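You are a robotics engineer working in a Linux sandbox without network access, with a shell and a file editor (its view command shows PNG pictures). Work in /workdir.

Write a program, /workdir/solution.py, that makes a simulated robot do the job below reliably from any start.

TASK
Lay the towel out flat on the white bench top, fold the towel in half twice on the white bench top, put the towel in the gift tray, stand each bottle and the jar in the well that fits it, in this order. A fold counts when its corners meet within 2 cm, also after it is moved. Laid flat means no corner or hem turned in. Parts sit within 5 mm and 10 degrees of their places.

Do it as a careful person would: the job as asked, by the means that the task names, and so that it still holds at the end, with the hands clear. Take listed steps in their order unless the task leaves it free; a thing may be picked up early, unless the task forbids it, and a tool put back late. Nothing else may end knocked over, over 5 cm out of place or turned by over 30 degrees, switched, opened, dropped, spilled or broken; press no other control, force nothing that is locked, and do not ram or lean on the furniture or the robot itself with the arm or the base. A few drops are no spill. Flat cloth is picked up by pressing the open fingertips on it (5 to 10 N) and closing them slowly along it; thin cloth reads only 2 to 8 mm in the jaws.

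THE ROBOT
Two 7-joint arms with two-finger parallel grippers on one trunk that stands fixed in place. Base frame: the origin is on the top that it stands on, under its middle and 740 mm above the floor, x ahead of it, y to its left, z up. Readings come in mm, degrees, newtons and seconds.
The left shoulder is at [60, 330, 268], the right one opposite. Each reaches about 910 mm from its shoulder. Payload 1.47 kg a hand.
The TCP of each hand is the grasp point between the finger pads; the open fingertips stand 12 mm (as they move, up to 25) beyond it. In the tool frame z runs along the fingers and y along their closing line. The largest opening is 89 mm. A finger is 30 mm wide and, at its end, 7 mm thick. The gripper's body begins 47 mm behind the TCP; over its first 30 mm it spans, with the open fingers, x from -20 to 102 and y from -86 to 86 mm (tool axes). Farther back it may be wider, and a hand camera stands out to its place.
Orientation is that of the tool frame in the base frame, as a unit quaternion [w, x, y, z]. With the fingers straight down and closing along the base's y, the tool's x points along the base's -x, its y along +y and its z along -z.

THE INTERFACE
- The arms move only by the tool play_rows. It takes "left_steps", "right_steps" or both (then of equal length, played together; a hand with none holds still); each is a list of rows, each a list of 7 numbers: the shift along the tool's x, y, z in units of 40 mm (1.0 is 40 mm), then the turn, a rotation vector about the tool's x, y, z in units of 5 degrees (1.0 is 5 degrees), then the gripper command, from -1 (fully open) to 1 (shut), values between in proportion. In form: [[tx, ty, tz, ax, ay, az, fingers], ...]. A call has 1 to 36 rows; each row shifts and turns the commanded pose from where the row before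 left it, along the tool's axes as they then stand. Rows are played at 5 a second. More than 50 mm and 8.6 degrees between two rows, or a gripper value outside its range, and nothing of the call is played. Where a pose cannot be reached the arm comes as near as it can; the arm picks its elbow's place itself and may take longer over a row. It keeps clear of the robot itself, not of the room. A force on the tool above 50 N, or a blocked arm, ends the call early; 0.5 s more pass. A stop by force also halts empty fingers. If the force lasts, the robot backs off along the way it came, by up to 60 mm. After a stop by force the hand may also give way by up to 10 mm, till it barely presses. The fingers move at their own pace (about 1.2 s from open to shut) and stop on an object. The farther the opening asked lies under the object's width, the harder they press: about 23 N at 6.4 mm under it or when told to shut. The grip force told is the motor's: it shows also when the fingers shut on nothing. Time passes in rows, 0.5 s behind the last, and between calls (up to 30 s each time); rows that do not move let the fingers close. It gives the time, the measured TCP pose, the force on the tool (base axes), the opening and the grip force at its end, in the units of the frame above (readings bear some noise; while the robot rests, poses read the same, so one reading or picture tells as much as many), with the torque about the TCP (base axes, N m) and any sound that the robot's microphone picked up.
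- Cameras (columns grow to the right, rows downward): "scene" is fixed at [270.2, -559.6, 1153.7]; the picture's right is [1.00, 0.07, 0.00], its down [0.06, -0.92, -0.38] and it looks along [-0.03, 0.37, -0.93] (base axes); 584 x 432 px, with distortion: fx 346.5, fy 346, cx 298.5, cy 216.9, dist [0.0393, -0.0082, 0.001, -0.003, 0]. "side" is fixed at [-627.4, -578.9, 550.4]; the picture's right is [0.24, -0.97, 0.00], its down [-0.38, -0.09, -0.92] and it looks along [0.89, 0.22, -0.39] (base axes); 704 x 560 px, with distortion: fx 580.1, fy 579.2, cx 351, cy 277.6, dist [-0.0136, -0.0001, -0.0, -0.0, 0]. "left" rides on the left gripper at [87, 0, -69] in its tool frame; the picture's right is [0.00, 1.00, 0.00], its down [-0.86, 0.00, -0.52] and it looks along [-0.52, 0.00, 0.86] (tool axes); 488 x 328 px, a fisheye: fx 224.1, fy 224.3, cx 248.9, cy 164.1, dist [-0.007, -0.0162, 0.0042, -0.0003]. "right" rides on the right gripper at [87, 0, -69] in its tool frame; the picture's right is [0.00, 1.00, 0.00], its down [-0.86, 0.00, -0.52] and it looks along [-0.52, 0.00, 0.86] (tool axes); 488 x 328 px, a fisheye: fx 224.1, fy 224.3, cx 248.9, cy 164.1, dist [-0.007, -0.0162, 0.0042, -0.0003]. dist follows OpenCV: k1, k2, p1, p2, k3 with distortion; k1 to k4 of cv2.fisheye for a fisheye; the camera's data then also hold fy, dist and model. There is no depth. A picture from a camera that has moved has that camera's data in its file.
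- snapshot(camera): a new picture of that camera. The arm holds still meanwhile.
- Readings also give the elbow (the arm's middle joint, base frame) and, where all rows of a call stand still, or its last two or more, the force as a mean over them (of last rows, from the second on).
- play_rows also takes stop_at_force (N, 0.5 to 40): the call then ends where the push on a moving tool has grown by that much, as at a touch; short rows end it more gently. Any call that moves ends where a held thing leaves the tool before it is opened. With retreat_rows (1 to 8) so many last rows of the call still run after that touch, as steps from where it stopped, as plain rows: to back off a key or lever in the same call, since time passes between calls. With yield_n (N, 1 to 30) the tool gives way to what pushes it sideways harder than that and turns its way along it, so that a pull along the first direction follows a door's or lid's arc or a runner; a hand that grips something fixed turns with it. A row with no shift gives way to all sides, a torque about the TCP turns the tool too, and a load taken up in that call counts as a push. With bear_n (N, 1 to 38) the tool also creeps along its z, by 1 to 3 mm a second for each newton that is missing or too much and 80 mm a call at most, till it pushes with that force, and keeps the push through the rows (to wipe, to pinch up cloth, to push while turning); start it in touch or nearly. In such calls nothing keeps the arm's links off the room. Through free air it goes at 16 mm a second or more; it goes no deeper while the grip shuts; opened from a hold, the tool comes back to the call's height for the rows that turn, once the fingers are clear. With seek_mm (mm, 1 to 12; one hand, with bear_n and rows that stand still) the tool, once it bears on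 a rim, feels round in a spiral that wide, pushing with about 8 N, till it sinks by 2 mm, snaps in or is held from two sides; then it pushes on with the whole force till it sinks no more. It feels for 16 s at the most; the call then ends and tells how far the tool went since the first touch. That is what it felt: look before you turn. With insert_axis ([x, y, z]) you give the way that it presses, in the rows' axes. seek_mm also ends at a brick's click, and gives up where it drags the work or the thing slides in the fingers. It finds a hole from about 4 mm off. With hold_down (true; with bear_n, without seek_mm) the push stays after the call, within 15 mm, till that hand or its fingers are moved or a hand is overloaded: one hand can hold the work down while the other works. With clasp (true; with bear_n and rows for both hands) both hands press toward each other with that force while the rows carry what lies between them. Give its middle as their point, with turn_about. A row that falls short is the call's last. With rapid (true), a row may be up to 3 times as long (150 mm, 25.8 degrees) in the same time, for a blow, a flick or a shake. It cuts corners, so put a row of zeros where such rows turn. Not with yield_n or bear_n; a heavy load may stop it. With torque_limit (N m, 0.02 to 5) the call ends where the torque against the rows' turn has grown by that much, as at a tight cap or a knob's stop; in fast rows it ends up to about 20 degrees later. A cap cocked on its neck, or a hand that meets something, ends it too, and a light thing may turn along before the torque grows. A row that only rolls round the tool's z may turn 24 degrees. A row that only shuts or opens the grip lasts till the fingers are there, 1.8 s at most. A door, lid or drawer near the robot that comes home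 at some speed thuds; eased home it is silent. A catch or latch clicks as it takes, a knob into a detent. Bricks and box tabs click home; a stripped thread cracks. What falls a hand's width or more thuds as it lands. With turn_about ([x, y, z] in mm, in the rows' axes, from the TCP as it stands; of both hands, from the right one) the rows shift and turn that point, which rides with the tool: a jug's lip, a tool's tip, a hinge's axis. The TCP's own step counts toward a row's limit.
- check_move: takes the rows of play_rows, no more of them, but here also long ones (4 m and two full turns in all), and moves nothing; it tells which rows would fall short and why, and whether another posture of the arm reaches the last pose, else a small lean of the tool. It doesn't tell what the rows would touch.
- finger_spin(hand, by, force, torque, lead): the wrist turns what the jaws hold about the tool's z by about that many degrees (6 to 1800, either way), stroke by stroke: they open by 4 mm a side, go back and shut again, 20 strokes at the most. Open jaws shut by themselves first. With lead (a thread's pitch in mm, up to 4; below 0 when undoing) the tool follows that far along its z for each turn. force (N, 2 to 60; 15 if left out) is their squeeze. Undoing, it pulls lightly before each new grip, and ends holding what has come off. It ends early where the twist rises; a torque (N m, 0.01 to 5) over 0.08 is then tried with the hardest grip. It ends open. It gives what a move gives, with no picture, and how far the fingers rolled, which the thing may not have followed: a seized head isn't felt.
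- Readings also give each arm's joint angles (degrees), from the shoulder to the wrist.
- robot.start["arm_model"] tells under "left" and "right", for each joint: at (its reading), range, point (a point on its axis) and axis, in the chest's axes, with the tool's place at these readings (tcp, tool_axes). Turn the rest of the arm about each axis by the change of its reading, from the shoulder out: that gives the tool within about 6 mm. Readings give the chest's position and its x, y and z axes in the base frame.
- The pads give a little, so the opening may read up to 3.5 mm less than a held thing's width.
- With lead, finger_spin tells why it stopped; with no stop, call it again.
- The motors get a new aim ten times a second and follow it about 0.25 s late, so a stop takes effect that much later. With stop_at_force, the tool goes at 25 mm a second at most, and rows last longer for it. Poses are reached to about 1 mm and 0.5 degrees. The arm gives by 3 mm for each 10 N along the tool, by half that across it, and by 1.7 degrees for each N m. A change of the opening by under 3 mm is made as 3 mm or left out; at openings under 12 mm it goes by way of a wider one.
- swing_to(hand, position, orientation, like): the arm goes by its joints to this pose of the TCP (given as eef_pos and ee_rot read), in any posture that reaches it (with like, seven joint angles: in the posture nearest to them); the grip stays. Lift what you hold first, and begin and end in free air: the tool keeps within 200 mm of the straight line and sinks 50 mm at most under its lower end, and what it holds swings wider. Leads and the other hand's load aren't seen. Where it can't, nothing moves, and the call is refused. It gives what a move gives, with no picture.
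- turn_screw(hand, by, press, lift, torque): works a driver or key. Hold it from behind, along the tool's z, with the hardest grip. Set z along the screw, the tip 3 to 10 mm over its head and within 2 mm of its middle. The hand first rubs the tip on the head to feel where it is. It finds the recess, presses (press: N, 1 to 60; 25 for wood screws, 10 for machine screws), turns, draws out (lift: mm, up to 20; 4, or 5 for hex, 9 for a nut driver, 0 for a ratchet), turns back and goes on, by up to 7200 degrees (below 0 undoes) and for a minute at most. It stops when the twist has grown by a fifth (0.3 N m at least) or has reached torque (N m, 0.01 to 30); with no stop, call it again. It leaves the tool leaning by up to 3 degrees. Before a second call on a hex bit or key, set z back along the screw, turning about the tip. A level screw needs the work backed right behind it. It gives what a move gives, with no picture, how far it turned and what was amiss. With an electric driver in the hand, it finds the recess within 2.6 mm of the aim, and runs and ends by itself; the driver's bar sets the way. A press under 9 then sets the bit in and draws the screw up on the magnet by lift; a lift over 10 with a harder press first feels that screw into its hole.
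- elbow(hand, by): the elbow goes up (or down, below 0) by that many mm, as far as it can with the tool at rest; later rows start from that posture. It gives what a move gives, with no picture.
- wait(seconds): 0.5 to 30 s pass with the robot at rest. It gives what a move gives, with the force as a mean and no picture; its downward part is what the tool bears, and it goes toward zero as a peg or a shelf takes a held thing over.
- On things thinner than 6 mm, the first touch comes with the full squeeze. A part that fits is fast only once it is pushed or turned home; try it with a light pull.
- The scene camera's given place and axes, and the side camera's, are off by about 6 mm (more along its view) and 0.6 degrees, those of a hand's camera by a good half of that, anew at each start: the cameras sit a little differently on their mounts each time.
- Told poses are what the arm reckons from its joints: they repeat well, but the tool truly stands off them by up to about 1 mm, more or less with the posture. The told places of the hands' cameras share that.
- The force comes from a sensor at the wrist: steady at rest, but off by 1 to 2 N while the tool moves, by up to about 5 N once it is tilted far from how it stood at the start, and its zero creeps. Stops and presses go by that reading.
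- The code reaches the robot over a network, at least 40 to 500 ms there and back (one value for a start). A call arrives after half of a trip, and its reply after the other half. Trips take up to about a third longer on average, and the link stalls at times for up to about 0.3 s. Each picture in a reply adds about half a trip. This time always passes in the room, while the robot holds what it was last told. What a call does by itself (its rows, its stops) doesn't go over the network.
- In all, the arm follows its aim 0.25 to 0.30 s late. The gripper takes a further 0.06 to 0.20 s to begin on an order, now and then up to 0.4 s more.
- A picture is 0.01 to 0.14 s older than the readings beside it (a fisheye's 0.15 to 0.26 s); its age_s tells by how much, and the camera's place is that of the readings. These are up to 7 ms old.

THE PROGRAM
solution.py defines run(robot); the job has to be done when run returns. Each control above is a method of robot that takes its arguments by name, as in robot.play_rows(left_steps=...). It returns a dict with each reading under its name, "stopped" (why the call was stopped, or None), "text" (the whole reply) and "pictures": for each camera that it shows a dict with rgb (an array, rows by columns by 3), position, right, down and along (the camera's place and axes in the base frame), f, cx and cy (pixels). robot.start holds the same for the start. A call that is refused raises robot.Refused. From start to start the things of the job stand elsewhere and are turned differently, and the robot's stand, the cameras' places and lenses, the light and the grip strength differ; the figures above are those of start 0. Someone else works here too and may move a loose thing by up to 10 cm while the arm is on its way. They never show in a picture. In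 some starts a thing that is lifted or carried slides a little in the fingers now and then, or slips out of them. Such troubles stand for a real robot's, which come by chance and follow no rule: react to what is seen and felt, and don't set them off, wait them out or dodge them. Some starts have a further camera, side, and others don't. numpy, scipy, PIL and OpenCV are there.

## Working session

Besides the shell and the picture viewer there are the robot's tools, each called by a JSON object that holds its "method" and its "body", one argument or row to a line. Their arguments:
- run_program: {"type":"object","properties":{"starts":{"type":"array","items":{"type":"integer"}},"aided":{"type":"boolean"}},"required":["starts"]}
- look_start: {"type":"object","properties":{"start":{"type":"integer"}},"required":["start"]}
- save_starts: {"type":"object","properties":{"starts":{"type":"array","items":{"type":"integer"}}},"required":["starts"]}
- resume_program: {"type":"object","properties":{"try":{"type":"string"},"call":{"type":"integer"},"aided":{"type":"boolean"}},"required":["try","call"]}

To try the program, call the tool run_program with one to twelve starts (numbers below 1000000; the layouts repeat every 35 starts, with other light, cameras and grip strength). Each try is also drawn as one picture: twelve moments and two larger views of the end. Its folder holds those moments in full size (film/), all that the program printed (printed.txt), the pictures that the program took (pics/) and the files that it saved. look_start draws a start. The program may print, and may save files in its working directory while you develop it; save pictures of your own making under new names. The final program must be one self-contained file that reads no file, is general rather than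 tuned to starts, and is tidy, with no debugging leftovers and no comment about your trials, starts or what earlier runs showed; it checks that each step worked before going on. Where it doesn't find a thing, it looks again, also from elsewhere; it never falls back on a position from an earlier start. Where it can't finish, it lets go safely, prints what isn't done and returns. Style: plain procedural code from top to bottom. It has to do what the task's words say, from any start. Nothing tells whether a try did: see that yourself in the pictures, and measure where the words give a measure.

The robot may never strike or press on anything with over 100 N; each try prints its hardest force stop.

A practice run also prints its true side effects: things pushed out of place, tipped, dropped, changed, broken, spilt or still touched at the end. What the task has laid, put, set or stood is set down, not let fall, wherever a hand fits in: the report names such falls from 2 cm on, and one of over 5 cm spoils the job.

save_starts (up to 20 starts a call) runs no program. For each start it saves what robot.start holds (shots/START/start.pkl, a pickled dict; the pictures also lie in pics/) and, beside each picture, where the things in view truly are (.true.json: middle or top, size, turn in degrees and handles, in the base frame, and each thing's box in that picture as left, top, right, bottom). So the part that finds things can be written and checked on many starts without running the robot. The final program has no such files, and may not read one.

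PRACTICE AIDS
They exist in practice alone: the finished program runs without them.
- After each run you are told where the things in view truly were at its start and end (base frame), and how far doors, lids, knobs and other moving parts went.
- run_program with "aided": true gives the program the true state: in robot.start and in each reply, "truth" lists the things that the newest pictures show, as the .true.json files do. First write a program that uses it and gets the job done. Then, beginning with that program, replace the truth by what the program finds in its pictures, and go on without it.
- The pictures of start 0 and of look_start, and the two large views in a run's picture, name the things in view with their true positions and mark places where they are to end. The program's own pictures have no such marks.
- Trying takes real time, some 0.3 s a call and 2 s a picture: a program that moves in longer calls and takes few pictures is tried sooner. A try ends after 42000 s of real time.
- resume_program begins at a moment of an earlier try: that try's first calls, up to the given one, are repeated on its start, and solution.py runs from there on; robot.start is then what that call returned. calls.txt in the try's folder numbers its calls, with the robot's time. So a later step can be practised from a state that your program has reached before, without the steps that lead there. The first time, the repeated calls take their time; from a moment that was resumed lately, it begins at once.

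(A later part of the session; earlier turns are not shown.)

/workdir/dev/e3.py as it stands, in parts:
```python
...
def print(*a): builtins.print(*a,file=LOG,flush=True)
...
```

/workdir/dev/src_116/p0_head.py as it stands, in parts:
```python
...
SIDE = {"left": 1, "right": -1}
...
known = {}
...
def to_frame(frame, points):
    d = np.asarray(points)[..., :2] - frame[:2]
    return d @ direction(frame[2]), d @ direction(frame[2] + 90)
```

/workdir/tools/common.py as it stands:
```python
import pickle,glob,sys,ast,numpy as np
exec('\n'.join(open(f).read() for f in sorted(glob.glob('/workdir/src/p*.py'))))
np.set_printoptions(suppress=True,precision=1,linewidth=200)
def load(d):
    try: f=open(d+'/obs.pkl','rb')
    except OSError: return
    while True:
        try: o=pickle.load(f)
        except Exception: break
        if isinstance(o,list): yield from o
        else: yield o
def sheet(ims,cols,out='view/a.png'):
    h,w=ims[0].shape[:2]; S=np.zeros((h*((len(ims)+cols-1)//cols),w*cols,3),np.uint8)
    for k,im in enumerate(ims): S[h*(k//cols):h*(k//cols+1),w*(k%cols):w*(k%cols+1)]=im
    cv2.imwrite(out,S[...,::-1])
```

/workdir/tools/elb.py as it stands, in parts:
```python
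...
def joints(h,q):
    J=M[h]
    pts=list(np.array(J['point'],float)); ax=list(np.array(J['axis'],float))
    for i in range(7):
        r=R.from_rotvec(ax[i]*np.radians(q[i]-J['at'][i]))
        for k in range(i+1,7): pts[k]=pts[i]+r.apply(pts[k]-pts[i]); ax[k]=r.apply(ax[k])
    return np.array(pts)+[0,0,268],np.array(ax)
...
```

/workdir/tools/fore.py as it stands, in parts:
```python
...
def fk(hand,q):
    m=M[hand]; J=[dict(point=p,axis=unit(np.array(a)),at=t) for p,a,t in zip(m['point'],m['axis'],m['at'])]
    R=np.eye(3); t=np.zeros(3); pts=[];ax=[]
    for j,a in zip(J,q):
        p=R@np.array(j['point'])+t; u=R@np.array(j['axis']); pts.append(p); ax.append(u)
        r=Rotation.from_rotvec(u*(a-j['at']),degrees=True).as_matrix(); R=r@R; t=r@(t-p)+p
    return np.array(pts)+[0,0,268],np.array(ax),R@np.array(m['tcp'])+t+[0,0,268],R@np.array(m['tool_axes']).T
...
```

```bash
cd /workdir && cat src/p7_packet.py; grep -E "STOP|Trouble|pinch|look area|span|plan1|strip" runs/118_start314/log.txt | cut -c1-170 | head -70
```

```text
# ---------------------------------------------------------------- the second fold

LEAD = (-2.0, 8.0)      # how far the upper half is laid beyond the lower, as the bend and the tray's rim draw it back
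END_HELD = (67.0, -17.0)    # where the fingertips hold the strip's end, from its open corner
GATHER_GAP = 80.0
TIPS_BEYOND = 15.5      # how far the fingertips stand beyond the TCP at that opening


def in_tray(along, across, turn):
    return np.array([*to_base(known["tray"], along, across), known["tray"][2] + turn])


def jaws_at(along, across, z, tilt=0.0):
    """The right hand's pose with its shut fingertips at a point in the tray's frame, tilted to point to the right."""
    tray, lean = known["tray"], np.radians(tilt)
    return pose(to_base(tray, along, across + 25 * np.sin(lean)), z + 25 * np.cos(lean), tray[2], 0, -tilt)


def press_and_slide(frames, z):
    """Rest the open right fingertips lightly on the cloth, at the height z, and slide it through these frames."""
    way = [pose(frame, z + TIPS_BEYOND, frame[2]) for frame in frames]
    way = [p + [0, 0, 0, unwound("right", way[-1], way[-1][3]) - way[-1][3], 0, 0] for p in way]
    travel({"right": at_height(way[0], 130)}, {"right": GATHER_GAP}, 130)
    go({"right": [at_height(way[0], way[0][2] + 25)]})
    go({"right": way[:1] + way + way[-1:] * 2 + [at_height(way[-1], way[-1][2] + 20)]}, step=8)
    go({"right": [at_height(way[-1], 150)]})


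def end_on_rim(along):
    """Slide the strip until its end stands up against the rim. Returns how far along the tray it lies, or None."""
    for _ in range(5):
        outline = look_from_right(to_base(known["tray"], along + 30, RIM_INSIDE - 10), 320, TRAY_HEIGHT + 10)
        sides = outline[abs(outline[:, 1] - RIM_INSIDE - 40) < 10, 0]
        if not len(sides) or np.ptp(sides) < 100:
            return None
        along = (sides.min() + sides.max()) / 2 + 1.5
        overhang = RIM_INSIDE - np.median(outline[(abs(outline[:, 0] - along) < 20) & (outline[:, 1] < 200), 1])
        if overhang < 13:
            return along if overhang > -12 else None
        press_and_slide([in_tray(along, 300 + shift, 90) for shift in (0, overhang - 11)], 9)
    return None


def take_end(along):
    """Close the fingers on the strip's upright end, just above the rim. True if both layers are held."""
    grip = jaws_at(along, TRAY_SIDE + 1, TRAY_HEIGHT + 3)
    travel({"right": at_height(grip, 130)}, {"right": 64}, 130)
    go({"right": [grip]}, step=20)
    play({"right": np.tile(grip, (16, 1))}, {"right": np.concatenate([np.linspace(64, 0, 11), np.zeros(5)])})
    if gap_of("right") > 3.8:
        return True
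    let_go(["right"])
    return False


def landing_way(along, across, tilt):
    """The way down that lays the strip's held end at a point in the tray's frame, and the way out from under it."""
    down = [jaws_at(along, across - back, z, tilt + more) for back, z, more in
            ((190, 205, 30), (100, 125, 20), (45, 70, 10), (15, 38, 0), (0, 24, 0))]
    out = [drawn_back(down[-1], 20, -2), drawn_back(down[-1], 45, -2)]
    return down, out + [jaws_at(along, across, 130)]


def plan_landing(along, far_end):
    """How near to the tray the strip's far end has to be drawn for the hand to reach it, and the hand's tilt there."""
    options = [(across, tilt) for across in np.arange(far_end, 345, -15) for tilt in (40, 30, 20)]
    return max(options, key=lambda option: 20 * min(way_margin({"right": sum(landing_way(along, *option), [])}), 12)
               + option[0] + 6 * option[1])


def fold_second(along):
    """Turn the strip's right end over onto its left end. Returns the packet's rough middle, or None if that failed."""
    for _ in range(3):
        along = end_on_rim(along)
        if along is None:
            return None
        if take_end(along):
            break
    else:
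        return None
    far_end, tilt = plan_landing(along, RIM_INSIDE + TOWEL_LONG - 30)
    lift = [jaws_at(along, RIM_INSIDE + 15, 70), jaws_at(along, min(RIM_INSIDE + 50, far_end - 300), 125)]
    go({"right": lift + [jaws_at(along, far_end - back, 205) for back in (315, 264, 230, 230)]}, step=25)
    towel = towel_in(picture("right"), to_base(known["tray"], along, far_end - 60), 200, 6.0)
    if towel is None or not holding(["right"]):
        return put_down(["right"])
    outline = np.column_stack(to_frame(known["tray"], towel["outline"]))
    outline = outline[outline[:, 1] > outline[:, 1].max() - 40]
    tip = outline[(outline @ [-1, 1]).argmax()] + END_HELD + LEAD
    down, out = landing_way(*tip, tilt)
    go({"right": down[:2]}, step=25)
    go({"right": down[2:]}, step=15)
    open_over_lower_finger(["right"], 20)
    go({"right": out[:2]}, step=12)
    go({"right": out[2:]}, step=30)
    return to_base(known["tray"], tip[0], tip[1] - TOWEL_LONG / 4)


# ---------------------------------------------------------------- putting the towel in the tray
# The layers of a packet shift if it hangs. So it is drawn low over the rim by its closed corner, with all its free
# edges trailing, and is then turned in the bay. A packet's frame points to its hems; its open side is on the left.

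GATHER_INSET = 44.0     # how far from both creases the packet is gathered
BULGE = 2.0             # how far the creases' bulge moves the middle of a packet's outline from the cloth's own middle
PACKET_TOP = 22.0       # the height to which the fingertips press the packet in the tray


def look_at_packet(point, toward, z, slack=13):
    """The frame of the twice folded towel near a point, or None if its outline is not a packet's, within a slack.

    The frame points to the end that lies in the direction toward.
    """
    for _ in range(3):
        pic = look_down(point, 330, [toward + turn for turn in (90, -90)], ["right"])[1]
        towel = towel_in(pic, point, 330, z)
        if towel is None or towel["whole"] and np.linalg.norm(towel["centre"] - point) < 40:
            break
        point = towel["centre"]
    if towel is None:
        return None
    if to_frame(known["tray"], point)[1] < TRAY_SIDE:
        follow_tray(pic)
    middle, sides, _ = cv2.minAreaRect(towel["outline"].astype(np.float32))
    centre = (middle + towel["centre"]) / 2
    misfit = abs(np.sort(sides) - [TOWEL_SHORT / 2 + 5, TOWEL_LONG / 2]).max()
    neat = misfit < slack and towel["area"] > 0.7 * np.prod(sides)
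    return np.array([*centre, toward + wrap(2 * (long_axis(towel["outline"]) - toward)) / 2]) if neat else None


def gather(grip):
    """Press the open fingertips on several layers of cloth and close them slowly. True if all layers are held."""
    travel({"right": at_height(grip, 130)}, {"right": GATHER_GAP}, 130)
    go({"right": [at_height(grip, 60)]})
    move({"right": [grip]}, step=10)
    openings = np.concatenate([np.full(4, GATHER_GAP), np.linspace(GATHER_GAP, 0, 14), np.zeros(2)])
    play({"right": np.tile(pose_of("right"), (len(openings), 1))}, {"right": openings}, bear_n=7)
    return gap_of("right") > 11


def smooth_out():
    """Spread the fingers again, pressing lightly, which flattens what they gathered, and lift them."""
    wide = GATHER_GAP - 4
    openings = np.concatenate([np.zeros(3), np.linspace(gap_of("right"), wide, 12), np.full(2, wide)])
    play({"right": np.tile(pose_of("right"), (len(openings), 1))}, {"right": openings}, bear_n=5)
    go({"right": [at_height(pose_of("right"), 150)]}, step=20)


def draw_into_tray(packet):
    """Draw the packet over the rim until it lies aslant in the bay. True if it was held to the end."""
    point = to_base(packet, GATHER_INSET - TOWEL_LONG / 4, GATHER_INSET - TOWEL_SHORT / 4 - 2)
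    if not gather(pose(point, 36, unwound("right", point, packet[2] - 135))):
        smooth_out()
        return False
    held, goal = pose_of("right"), to_base(known["tray"], -48, -30)
    run, turn = np.linalg.norm(goal - held[:2]), unwound("right", goal, heading(goal - held[:2]) + 20) - held[3]
    steps = (run - 27, 35, 0.15), (run - 67, 50, 0.4), (92, 50, 0.85), (17, 30, 1), (0, 10, 1)
    go({"right": [pose(goal + left * unit(held[:2] - goal), held[2] + lift, held[3] + part * turn)
                  for left, lift, part in steps]}, step=15)
    kept = gap_of("right") > 8
    smooth_out()
    return kept


def centre_in_bay(allowances):
    """Slide the packet toward the bay's middle, once for each allowance that it exceeds. Returns its frame, or None."""
    for allowed in (*allowances, np.inf):
        packet = look_at_packet(in_tray(BAY_ALONG, 0, 0)[:2], known["tray"][2], PACKET_TOP, 18)
        goal = in_tray(BAY_ALONG - BULGE, -BULGE, 0)
        if packet is None or max(np.linalg.norm(packet[:2] - goal[:2]), abs(packet[2] - goal[2]) / 2.5) < allowed:
            return packet
        press_and_slide([packet, goal], PACKET_TOP)


def turn_in_tray():
    """Turn the packet until its hems face the wells and slide it to the bay's middle. Returns its frame, or None."""
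    packet = look_at_packet(in_tray(BAY_ALONG, 35, 0)[:2], known["tray"][2] + 55, PACKET_TOP + 8, 30)
    if packet is None:
        return None
    press_and_slide([packet - [0, 0, 90], in_tray(BAY_ALONG - BULGE, -BULGE, -93)], PACKET_TOP)
    return centre_in_bay((1.5, 1.5, 2, 2.5, 3))


def towel_still_in_place():
    return centre_in_bay((4, 2, 3)) is not None


def stagger_in(pic, packet, z):
    """How far apart a packet's corners are: those that stand out in its outline and the top one, found by its hems."""
    towel, top = towel_in(pic, to_base(packet, TOWEL_LONG / 4, TOWEL_SHORT / 4), 110, z), []
    if towel is None:
        return np.inf
    outline, light = np.column_stack(to_frame(packet, towel["outline"])), np.log(balanced(pic).sum(-1) + 0.1)
    tips, depths = [outline[(outline @ direction(angle)).argmax()] for angle in (45, 20, 70)], np.arange(0, 45, 0.5)
    for k, inward in enumerate(-np.eye(2)):
        hem = outline[(abs(tips[0][1 - k] - outline[:, 1 - k] - 35) < 17) & (abs(tips[0][k] - outline[:, k]) < 25)]
        if len(hem) < 10:
            return np.inf
        lines = hem[:, None] + depths[:, None] * inward
        profile = sample(pic, light, to_base(packet, lines[..., 0], lines[..., 1]), z).mean(0)
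        step = gaussian_filter1d(np.gradient(profile) - median_filter(np.gradient(profile), 25), 2)
        top.append(hem[:, k].mean() - depths[(step > 0.01) & (step == maximum_filter1d(step, 9))].max(initial=0))
    return pdist([top, *tips]).max()


def corners_meet(packet, z):
    """Whether a packet's layers end together at its open corner, seen from close above it."""
    corner = to_base(packet, TOWEL_LONG / 4, TOWEL_SHORT / 4)
    return stagger_in(look_down(corner, 210, [packet[2] + turn for turn in (135, -45)], ["right"])[1], packet, z) < 17


def pack_towel():
    """Lay the towel flat, fold it twice and put it in the tray. True if every step came out right."""
    along = fold_first(*lay_flat())
    point = None if along is None else fold_second(along)
    for _ in range(3):
        packet = None if point is None else look_at_packet(point, known["tray"][2] + 90, 15.0)
        if packet is None or not corners_meet(packet, 22.0):
            return False
        if draw_into_tray(packet):
            packet = turn_in_tray()
            return packet is not None and corners_meet(packet, 27.0)
    return False
[c25 42s] #0 look area 0.27 True ([[198, 91, 3], [144, 203, 4], [-9, 67, 3], [240, 44, 23]], 0.27, 58.0)
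[c35 62s]  pinch True l [5, 104, 57, 58] gap 11.7/19N F[0, 0, 0]
   STOP [c36 62s] stopped in row 9 (left hand): the arm was blocked (forearm on something outside); the commanded pose is now the measured one
    raise Trouble("an arm was stopped: " + stopped)
<run_path>.Trouble: an arm was stopped: stopped in row 9 (left hand): the arm was blocked (forearm on something outside); the commanded pose is now the measured one
   STOP [c37 66s] stopped in row 1 (left hand): the arm was blocked (forearm on something outside); the commanded pose is now the measured one
   STOP [c40 70s] stopped in row 4 (left hand): the arm was blocked (forearm on something outside); the commanded pose is now the measured one
[c44 76s] #1 look area 0.31 True ([[199, 90, 3], [143, 202, 3], [-38, 91, 3], [21, 44, 7]], 0.31, 57.0)
[c53 94s]  pinch True l [210, 135, 56, -65] gap 7.4/16N F[0, 0, 0]
   STOP [c54 94s] stopped in row 9 (left hand): the arm was blocked (forearm on something outside); the commanded pose is now the measured one
    raise Trouble("an arm was stopped: " + stopped)
<run_path>.Trouble: an arm was stopped: stopped in row 9 (left hand): the arm was blocked (forearm on something outside); the commanded pose is now the measured one
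[c63 125s] #2 look area 0.31 True ([[260, 130, 9], [331, 280, 3], [90, 168, 3], [213, 55, 3]], 0.31, 65.0)
[c70 145s]  pinch True l [213, 69, 50, -3] gap 6.6/6N F[0, 0, 0]
[c78 164s] #3 look area 0.69 True ([[340, -15, 3], [361, 215, 3], [317, -145, 3], [356, -296, 6]], 0.68, 35.0)
[c83 182s]  pinch True l [368, 209, 50, 8] gap 3.5/21N F[0, -1, 0] r [358, -280, 50, 7] gap 6.6/5N F[0, 0, 0]
[c88 191s]  span 497 l [151, 168, 490, 54] gap 3.5/21N F[1, -1, 0] r [508, -189, 490, 52] gap 6.2/4N F[-1, 1, 0]
   STOP [c97 211s] stopped in row 3 (left hand): the arm was blocked (forearm on something outside); the commanded pose is now the measured one
    raise Trouble("an arm was stopped: " + stopped)
<run_path>.Trouble: an arm was stopped: stopped in row 3 (left hand): the arm was blocked (forearm on something outside); the commanded pose is now the measured one
   STOP [c99 213s] stopped in row 4 (left hand): the arm was blocked (forearm on something outside); the commanded pose is now the measured one
   STOP [c101 215s] stopped in row 6 (left hand): the arm was blocked (forearm on something outside); the commanded pose is now the measured one
    raise Trouble("an arm was stopped: " + stopped)
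<run_path>.Trouble: an arm was stopped: stopped in row 6 (left hand): the arm was blocked (forearm on something outside); the commanded pose is now the measured one
   STOP [c105 222s] stopped in row 4 (left hand): the arm was blocked; the commanded pose is now the measured one
    raise Trouble("an arm was stopped: " + stopped)
<run_path>.Trouble: an arm was stopped: stopped in row 4 (left hand): the arm was blocked; the commanded pose is now the measured one
[c112 233s] #4 look area 0.62 True ([[337, 139, 3], [72, 76, 3], [448, -49, 3], [450, -256, 27]], 0.61, 27.0)
[c118 254s]  pinch True l [329, 122, 49, -35] gap 5.1/2N F[0, 0, 0] r [438, -65, 50, -53] gap 4.7/3N F[0, 0, 0]
[c123 268s]  span 482 l [155, 164, 490, 0] gap 2.7/22N F[1, -1, 0] r [502, -185, 490, -90] gap 5.5/4N F[-1, 1, 0]
[c132 290s] #5 look area 0.59 True ([[315, 310, 31], [256, 68, 3], [654, -25, 3], [411, -89, 5]], 0.59, 36.0)
[c139 314s]  pinch True l [305, 316, 51, -13] gap 2.3/21N F[0, -1, 0] r [418, -71, 49, 150] gap 3.5/21N F[0, 0, 0]
   STOP [c143 319s] stopped in row 3 (left hand): the held thing left the tool; the commanded pose is now the measured one
[c144 321s]  span 431 l [176, 143, 490, 19] gap 0.0/12N F[0, 0, 0] r [484, -164, 490, 181] gap 3.5/21N F[0, 0, 0]
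[c155 348s] #6 look area 0.21 True ([[499, -68, 3], [455, -223, 3], [535, -209, 34], [448, -228, 47]], 0.2, 69.0)
[c161 368s]  pinch True l [394, -191, 59, -85] gap 6.2/4N F[0, 0, 0]
[c171 394s] #7 look area 0.28 True ([[289, -103, 3], [373, -151, 3], [256, -45, 3], [305, -55, 12]], 0.27, 52.0)
[c176 413s]  pinch True l [266, -54, 48, 28] gap 5.1/3N F[0, 0, 0] r [341, -276, 58, 11] gap 6.2/3N F[0, 0, 0]
[c180 420s]  span 246 l [241, 80, 490, 53] gap 5.5/4N F[1, -1, 0] r [421, -101, 490, 37] gap 6.6/4N F[-1, 1, 0]
[c189 442s] #8 look area 0.38 True ([[442, -192, 26], [472, -169, 3], [393, 181, 3], [445, 166, 27]], 0.37, 38.0)
   STOP [c190 442s] stopped in row 8 (left hand): the arm was blocked (forearm on something outside); the commanded pose is now the measured one
  File "solution.py", line 890, in pinch
    raise Trouble("an arm was stopped: " + stopped)
<run_path>.Trouble: an arm was stopped: stopped in row 8 (left hand): the arm was blocked (forearm on something outside); the commanded pose is now the measured one
```

```bash
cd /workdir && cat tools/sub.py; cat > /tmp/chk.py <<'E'
import sys; sys.argv=sys.argv[:1]; __name__='x'
exec(open('/workdir/tools/fore.py').read())
for d in sorted(glob.glob('runs/*')):
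    try:
        K=ast.literal_eval(open(d+'/known.txt').read()); L=open(d+'/log.txt').read(); J=open(d+'/joints.txt').readlines()
    except Exception: continue
    known['bench']=np.array(K['bench'])
    for n,h,why in re.findall(r'STOP \[c(\d+) .*\((left|right) hand\): the arm was blocked([^;]*)',L):
        if '118' in d: continue
        for l in J:
            if l.split()[0]==n:
                p,q=ast.literal_eval(re.search(r"\('%s', (.*?)\)"%h[0],l).group(1)); P,A,_,_=fk(h,q); H=P[3]+100*SIDE[h]*A[3]
                print(d[5:],n,h,why[:34],p,q,'housing',np.int32(to_frame(known['bench'],H)),'elbow',np.int32(to_frame(known['bench'],P[3])))
E
python /tmp/chk.py; grep -l "forearm" runs/*/log.txt
```

```text
def sub(f,a,b):
    import glob
    f=glob.glob('/workdir/src/'+f+'*')[0] if '/' not in f else f
    s=open(f).read(); assert s.count(a)>=1,(f,a); open(f,'w').write(s.replace(a,b))
def between(f,a,b,new):
    import glob
    f=glob.glob('/workdir/src/'+f+'*')[0] if '/' not in f else f
    s=open(f).read(); i=s.index(a); j=s.index(b,i) if b else len(s); open(f,'w').write(s[:i]+new+s[j:])
081_start60 95 right  (forearm on something outside) [243, -362, 197] [46, -92, -49, 158, -38, 100, -67] housing [-401 -807] elbow [-450 -764]
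081_start60 98 right  [243, -361, 198] [46, -92, -49, 158, -37, 100, -66] housing [-401 -807] elbow [-450 -764]
081_start60 99 right  [248, -353, 200] [48, -90, -49, 158, -37, 98, -64] housing [-392 -813] elbow [-441 -769]
083_start60 96 right  (forearm on something outside) [262, -314, 206] [73, -65, -55, 145, -30, 101, 46] housing [-263 -829] elbow [-307 -779]
083_start60 99 right  (forearm on something outside) [320, -384, 324] [69, -63, -42, 127, -35, 111, 22] housing [-270 -819] elbow [-329 -764]
087_start48 115 right  (forearm on something outside) [325, -118, 180] [73, -59, -68, 167, -13, 28, 23] housing [-257 -841] elbow [-278 -784]
093_start61 55 right  (arm near the robot's body) [155, -129, 131] [0, -90, 59, 165, 60, 97, 61] housing [-452 -188] elbow [-452 -137]
102_start36 62 right  (hand on something outside) [668, -135, 171] [-19, 56, 66, 70, -49, 83, -123] housing [  30 -373] elbow [  -4 -318]
runs/081_start60/log.txt
runs/083_start60/log.txt
runs/087_start48/log.txt
runs/118_start314/log.txt
```

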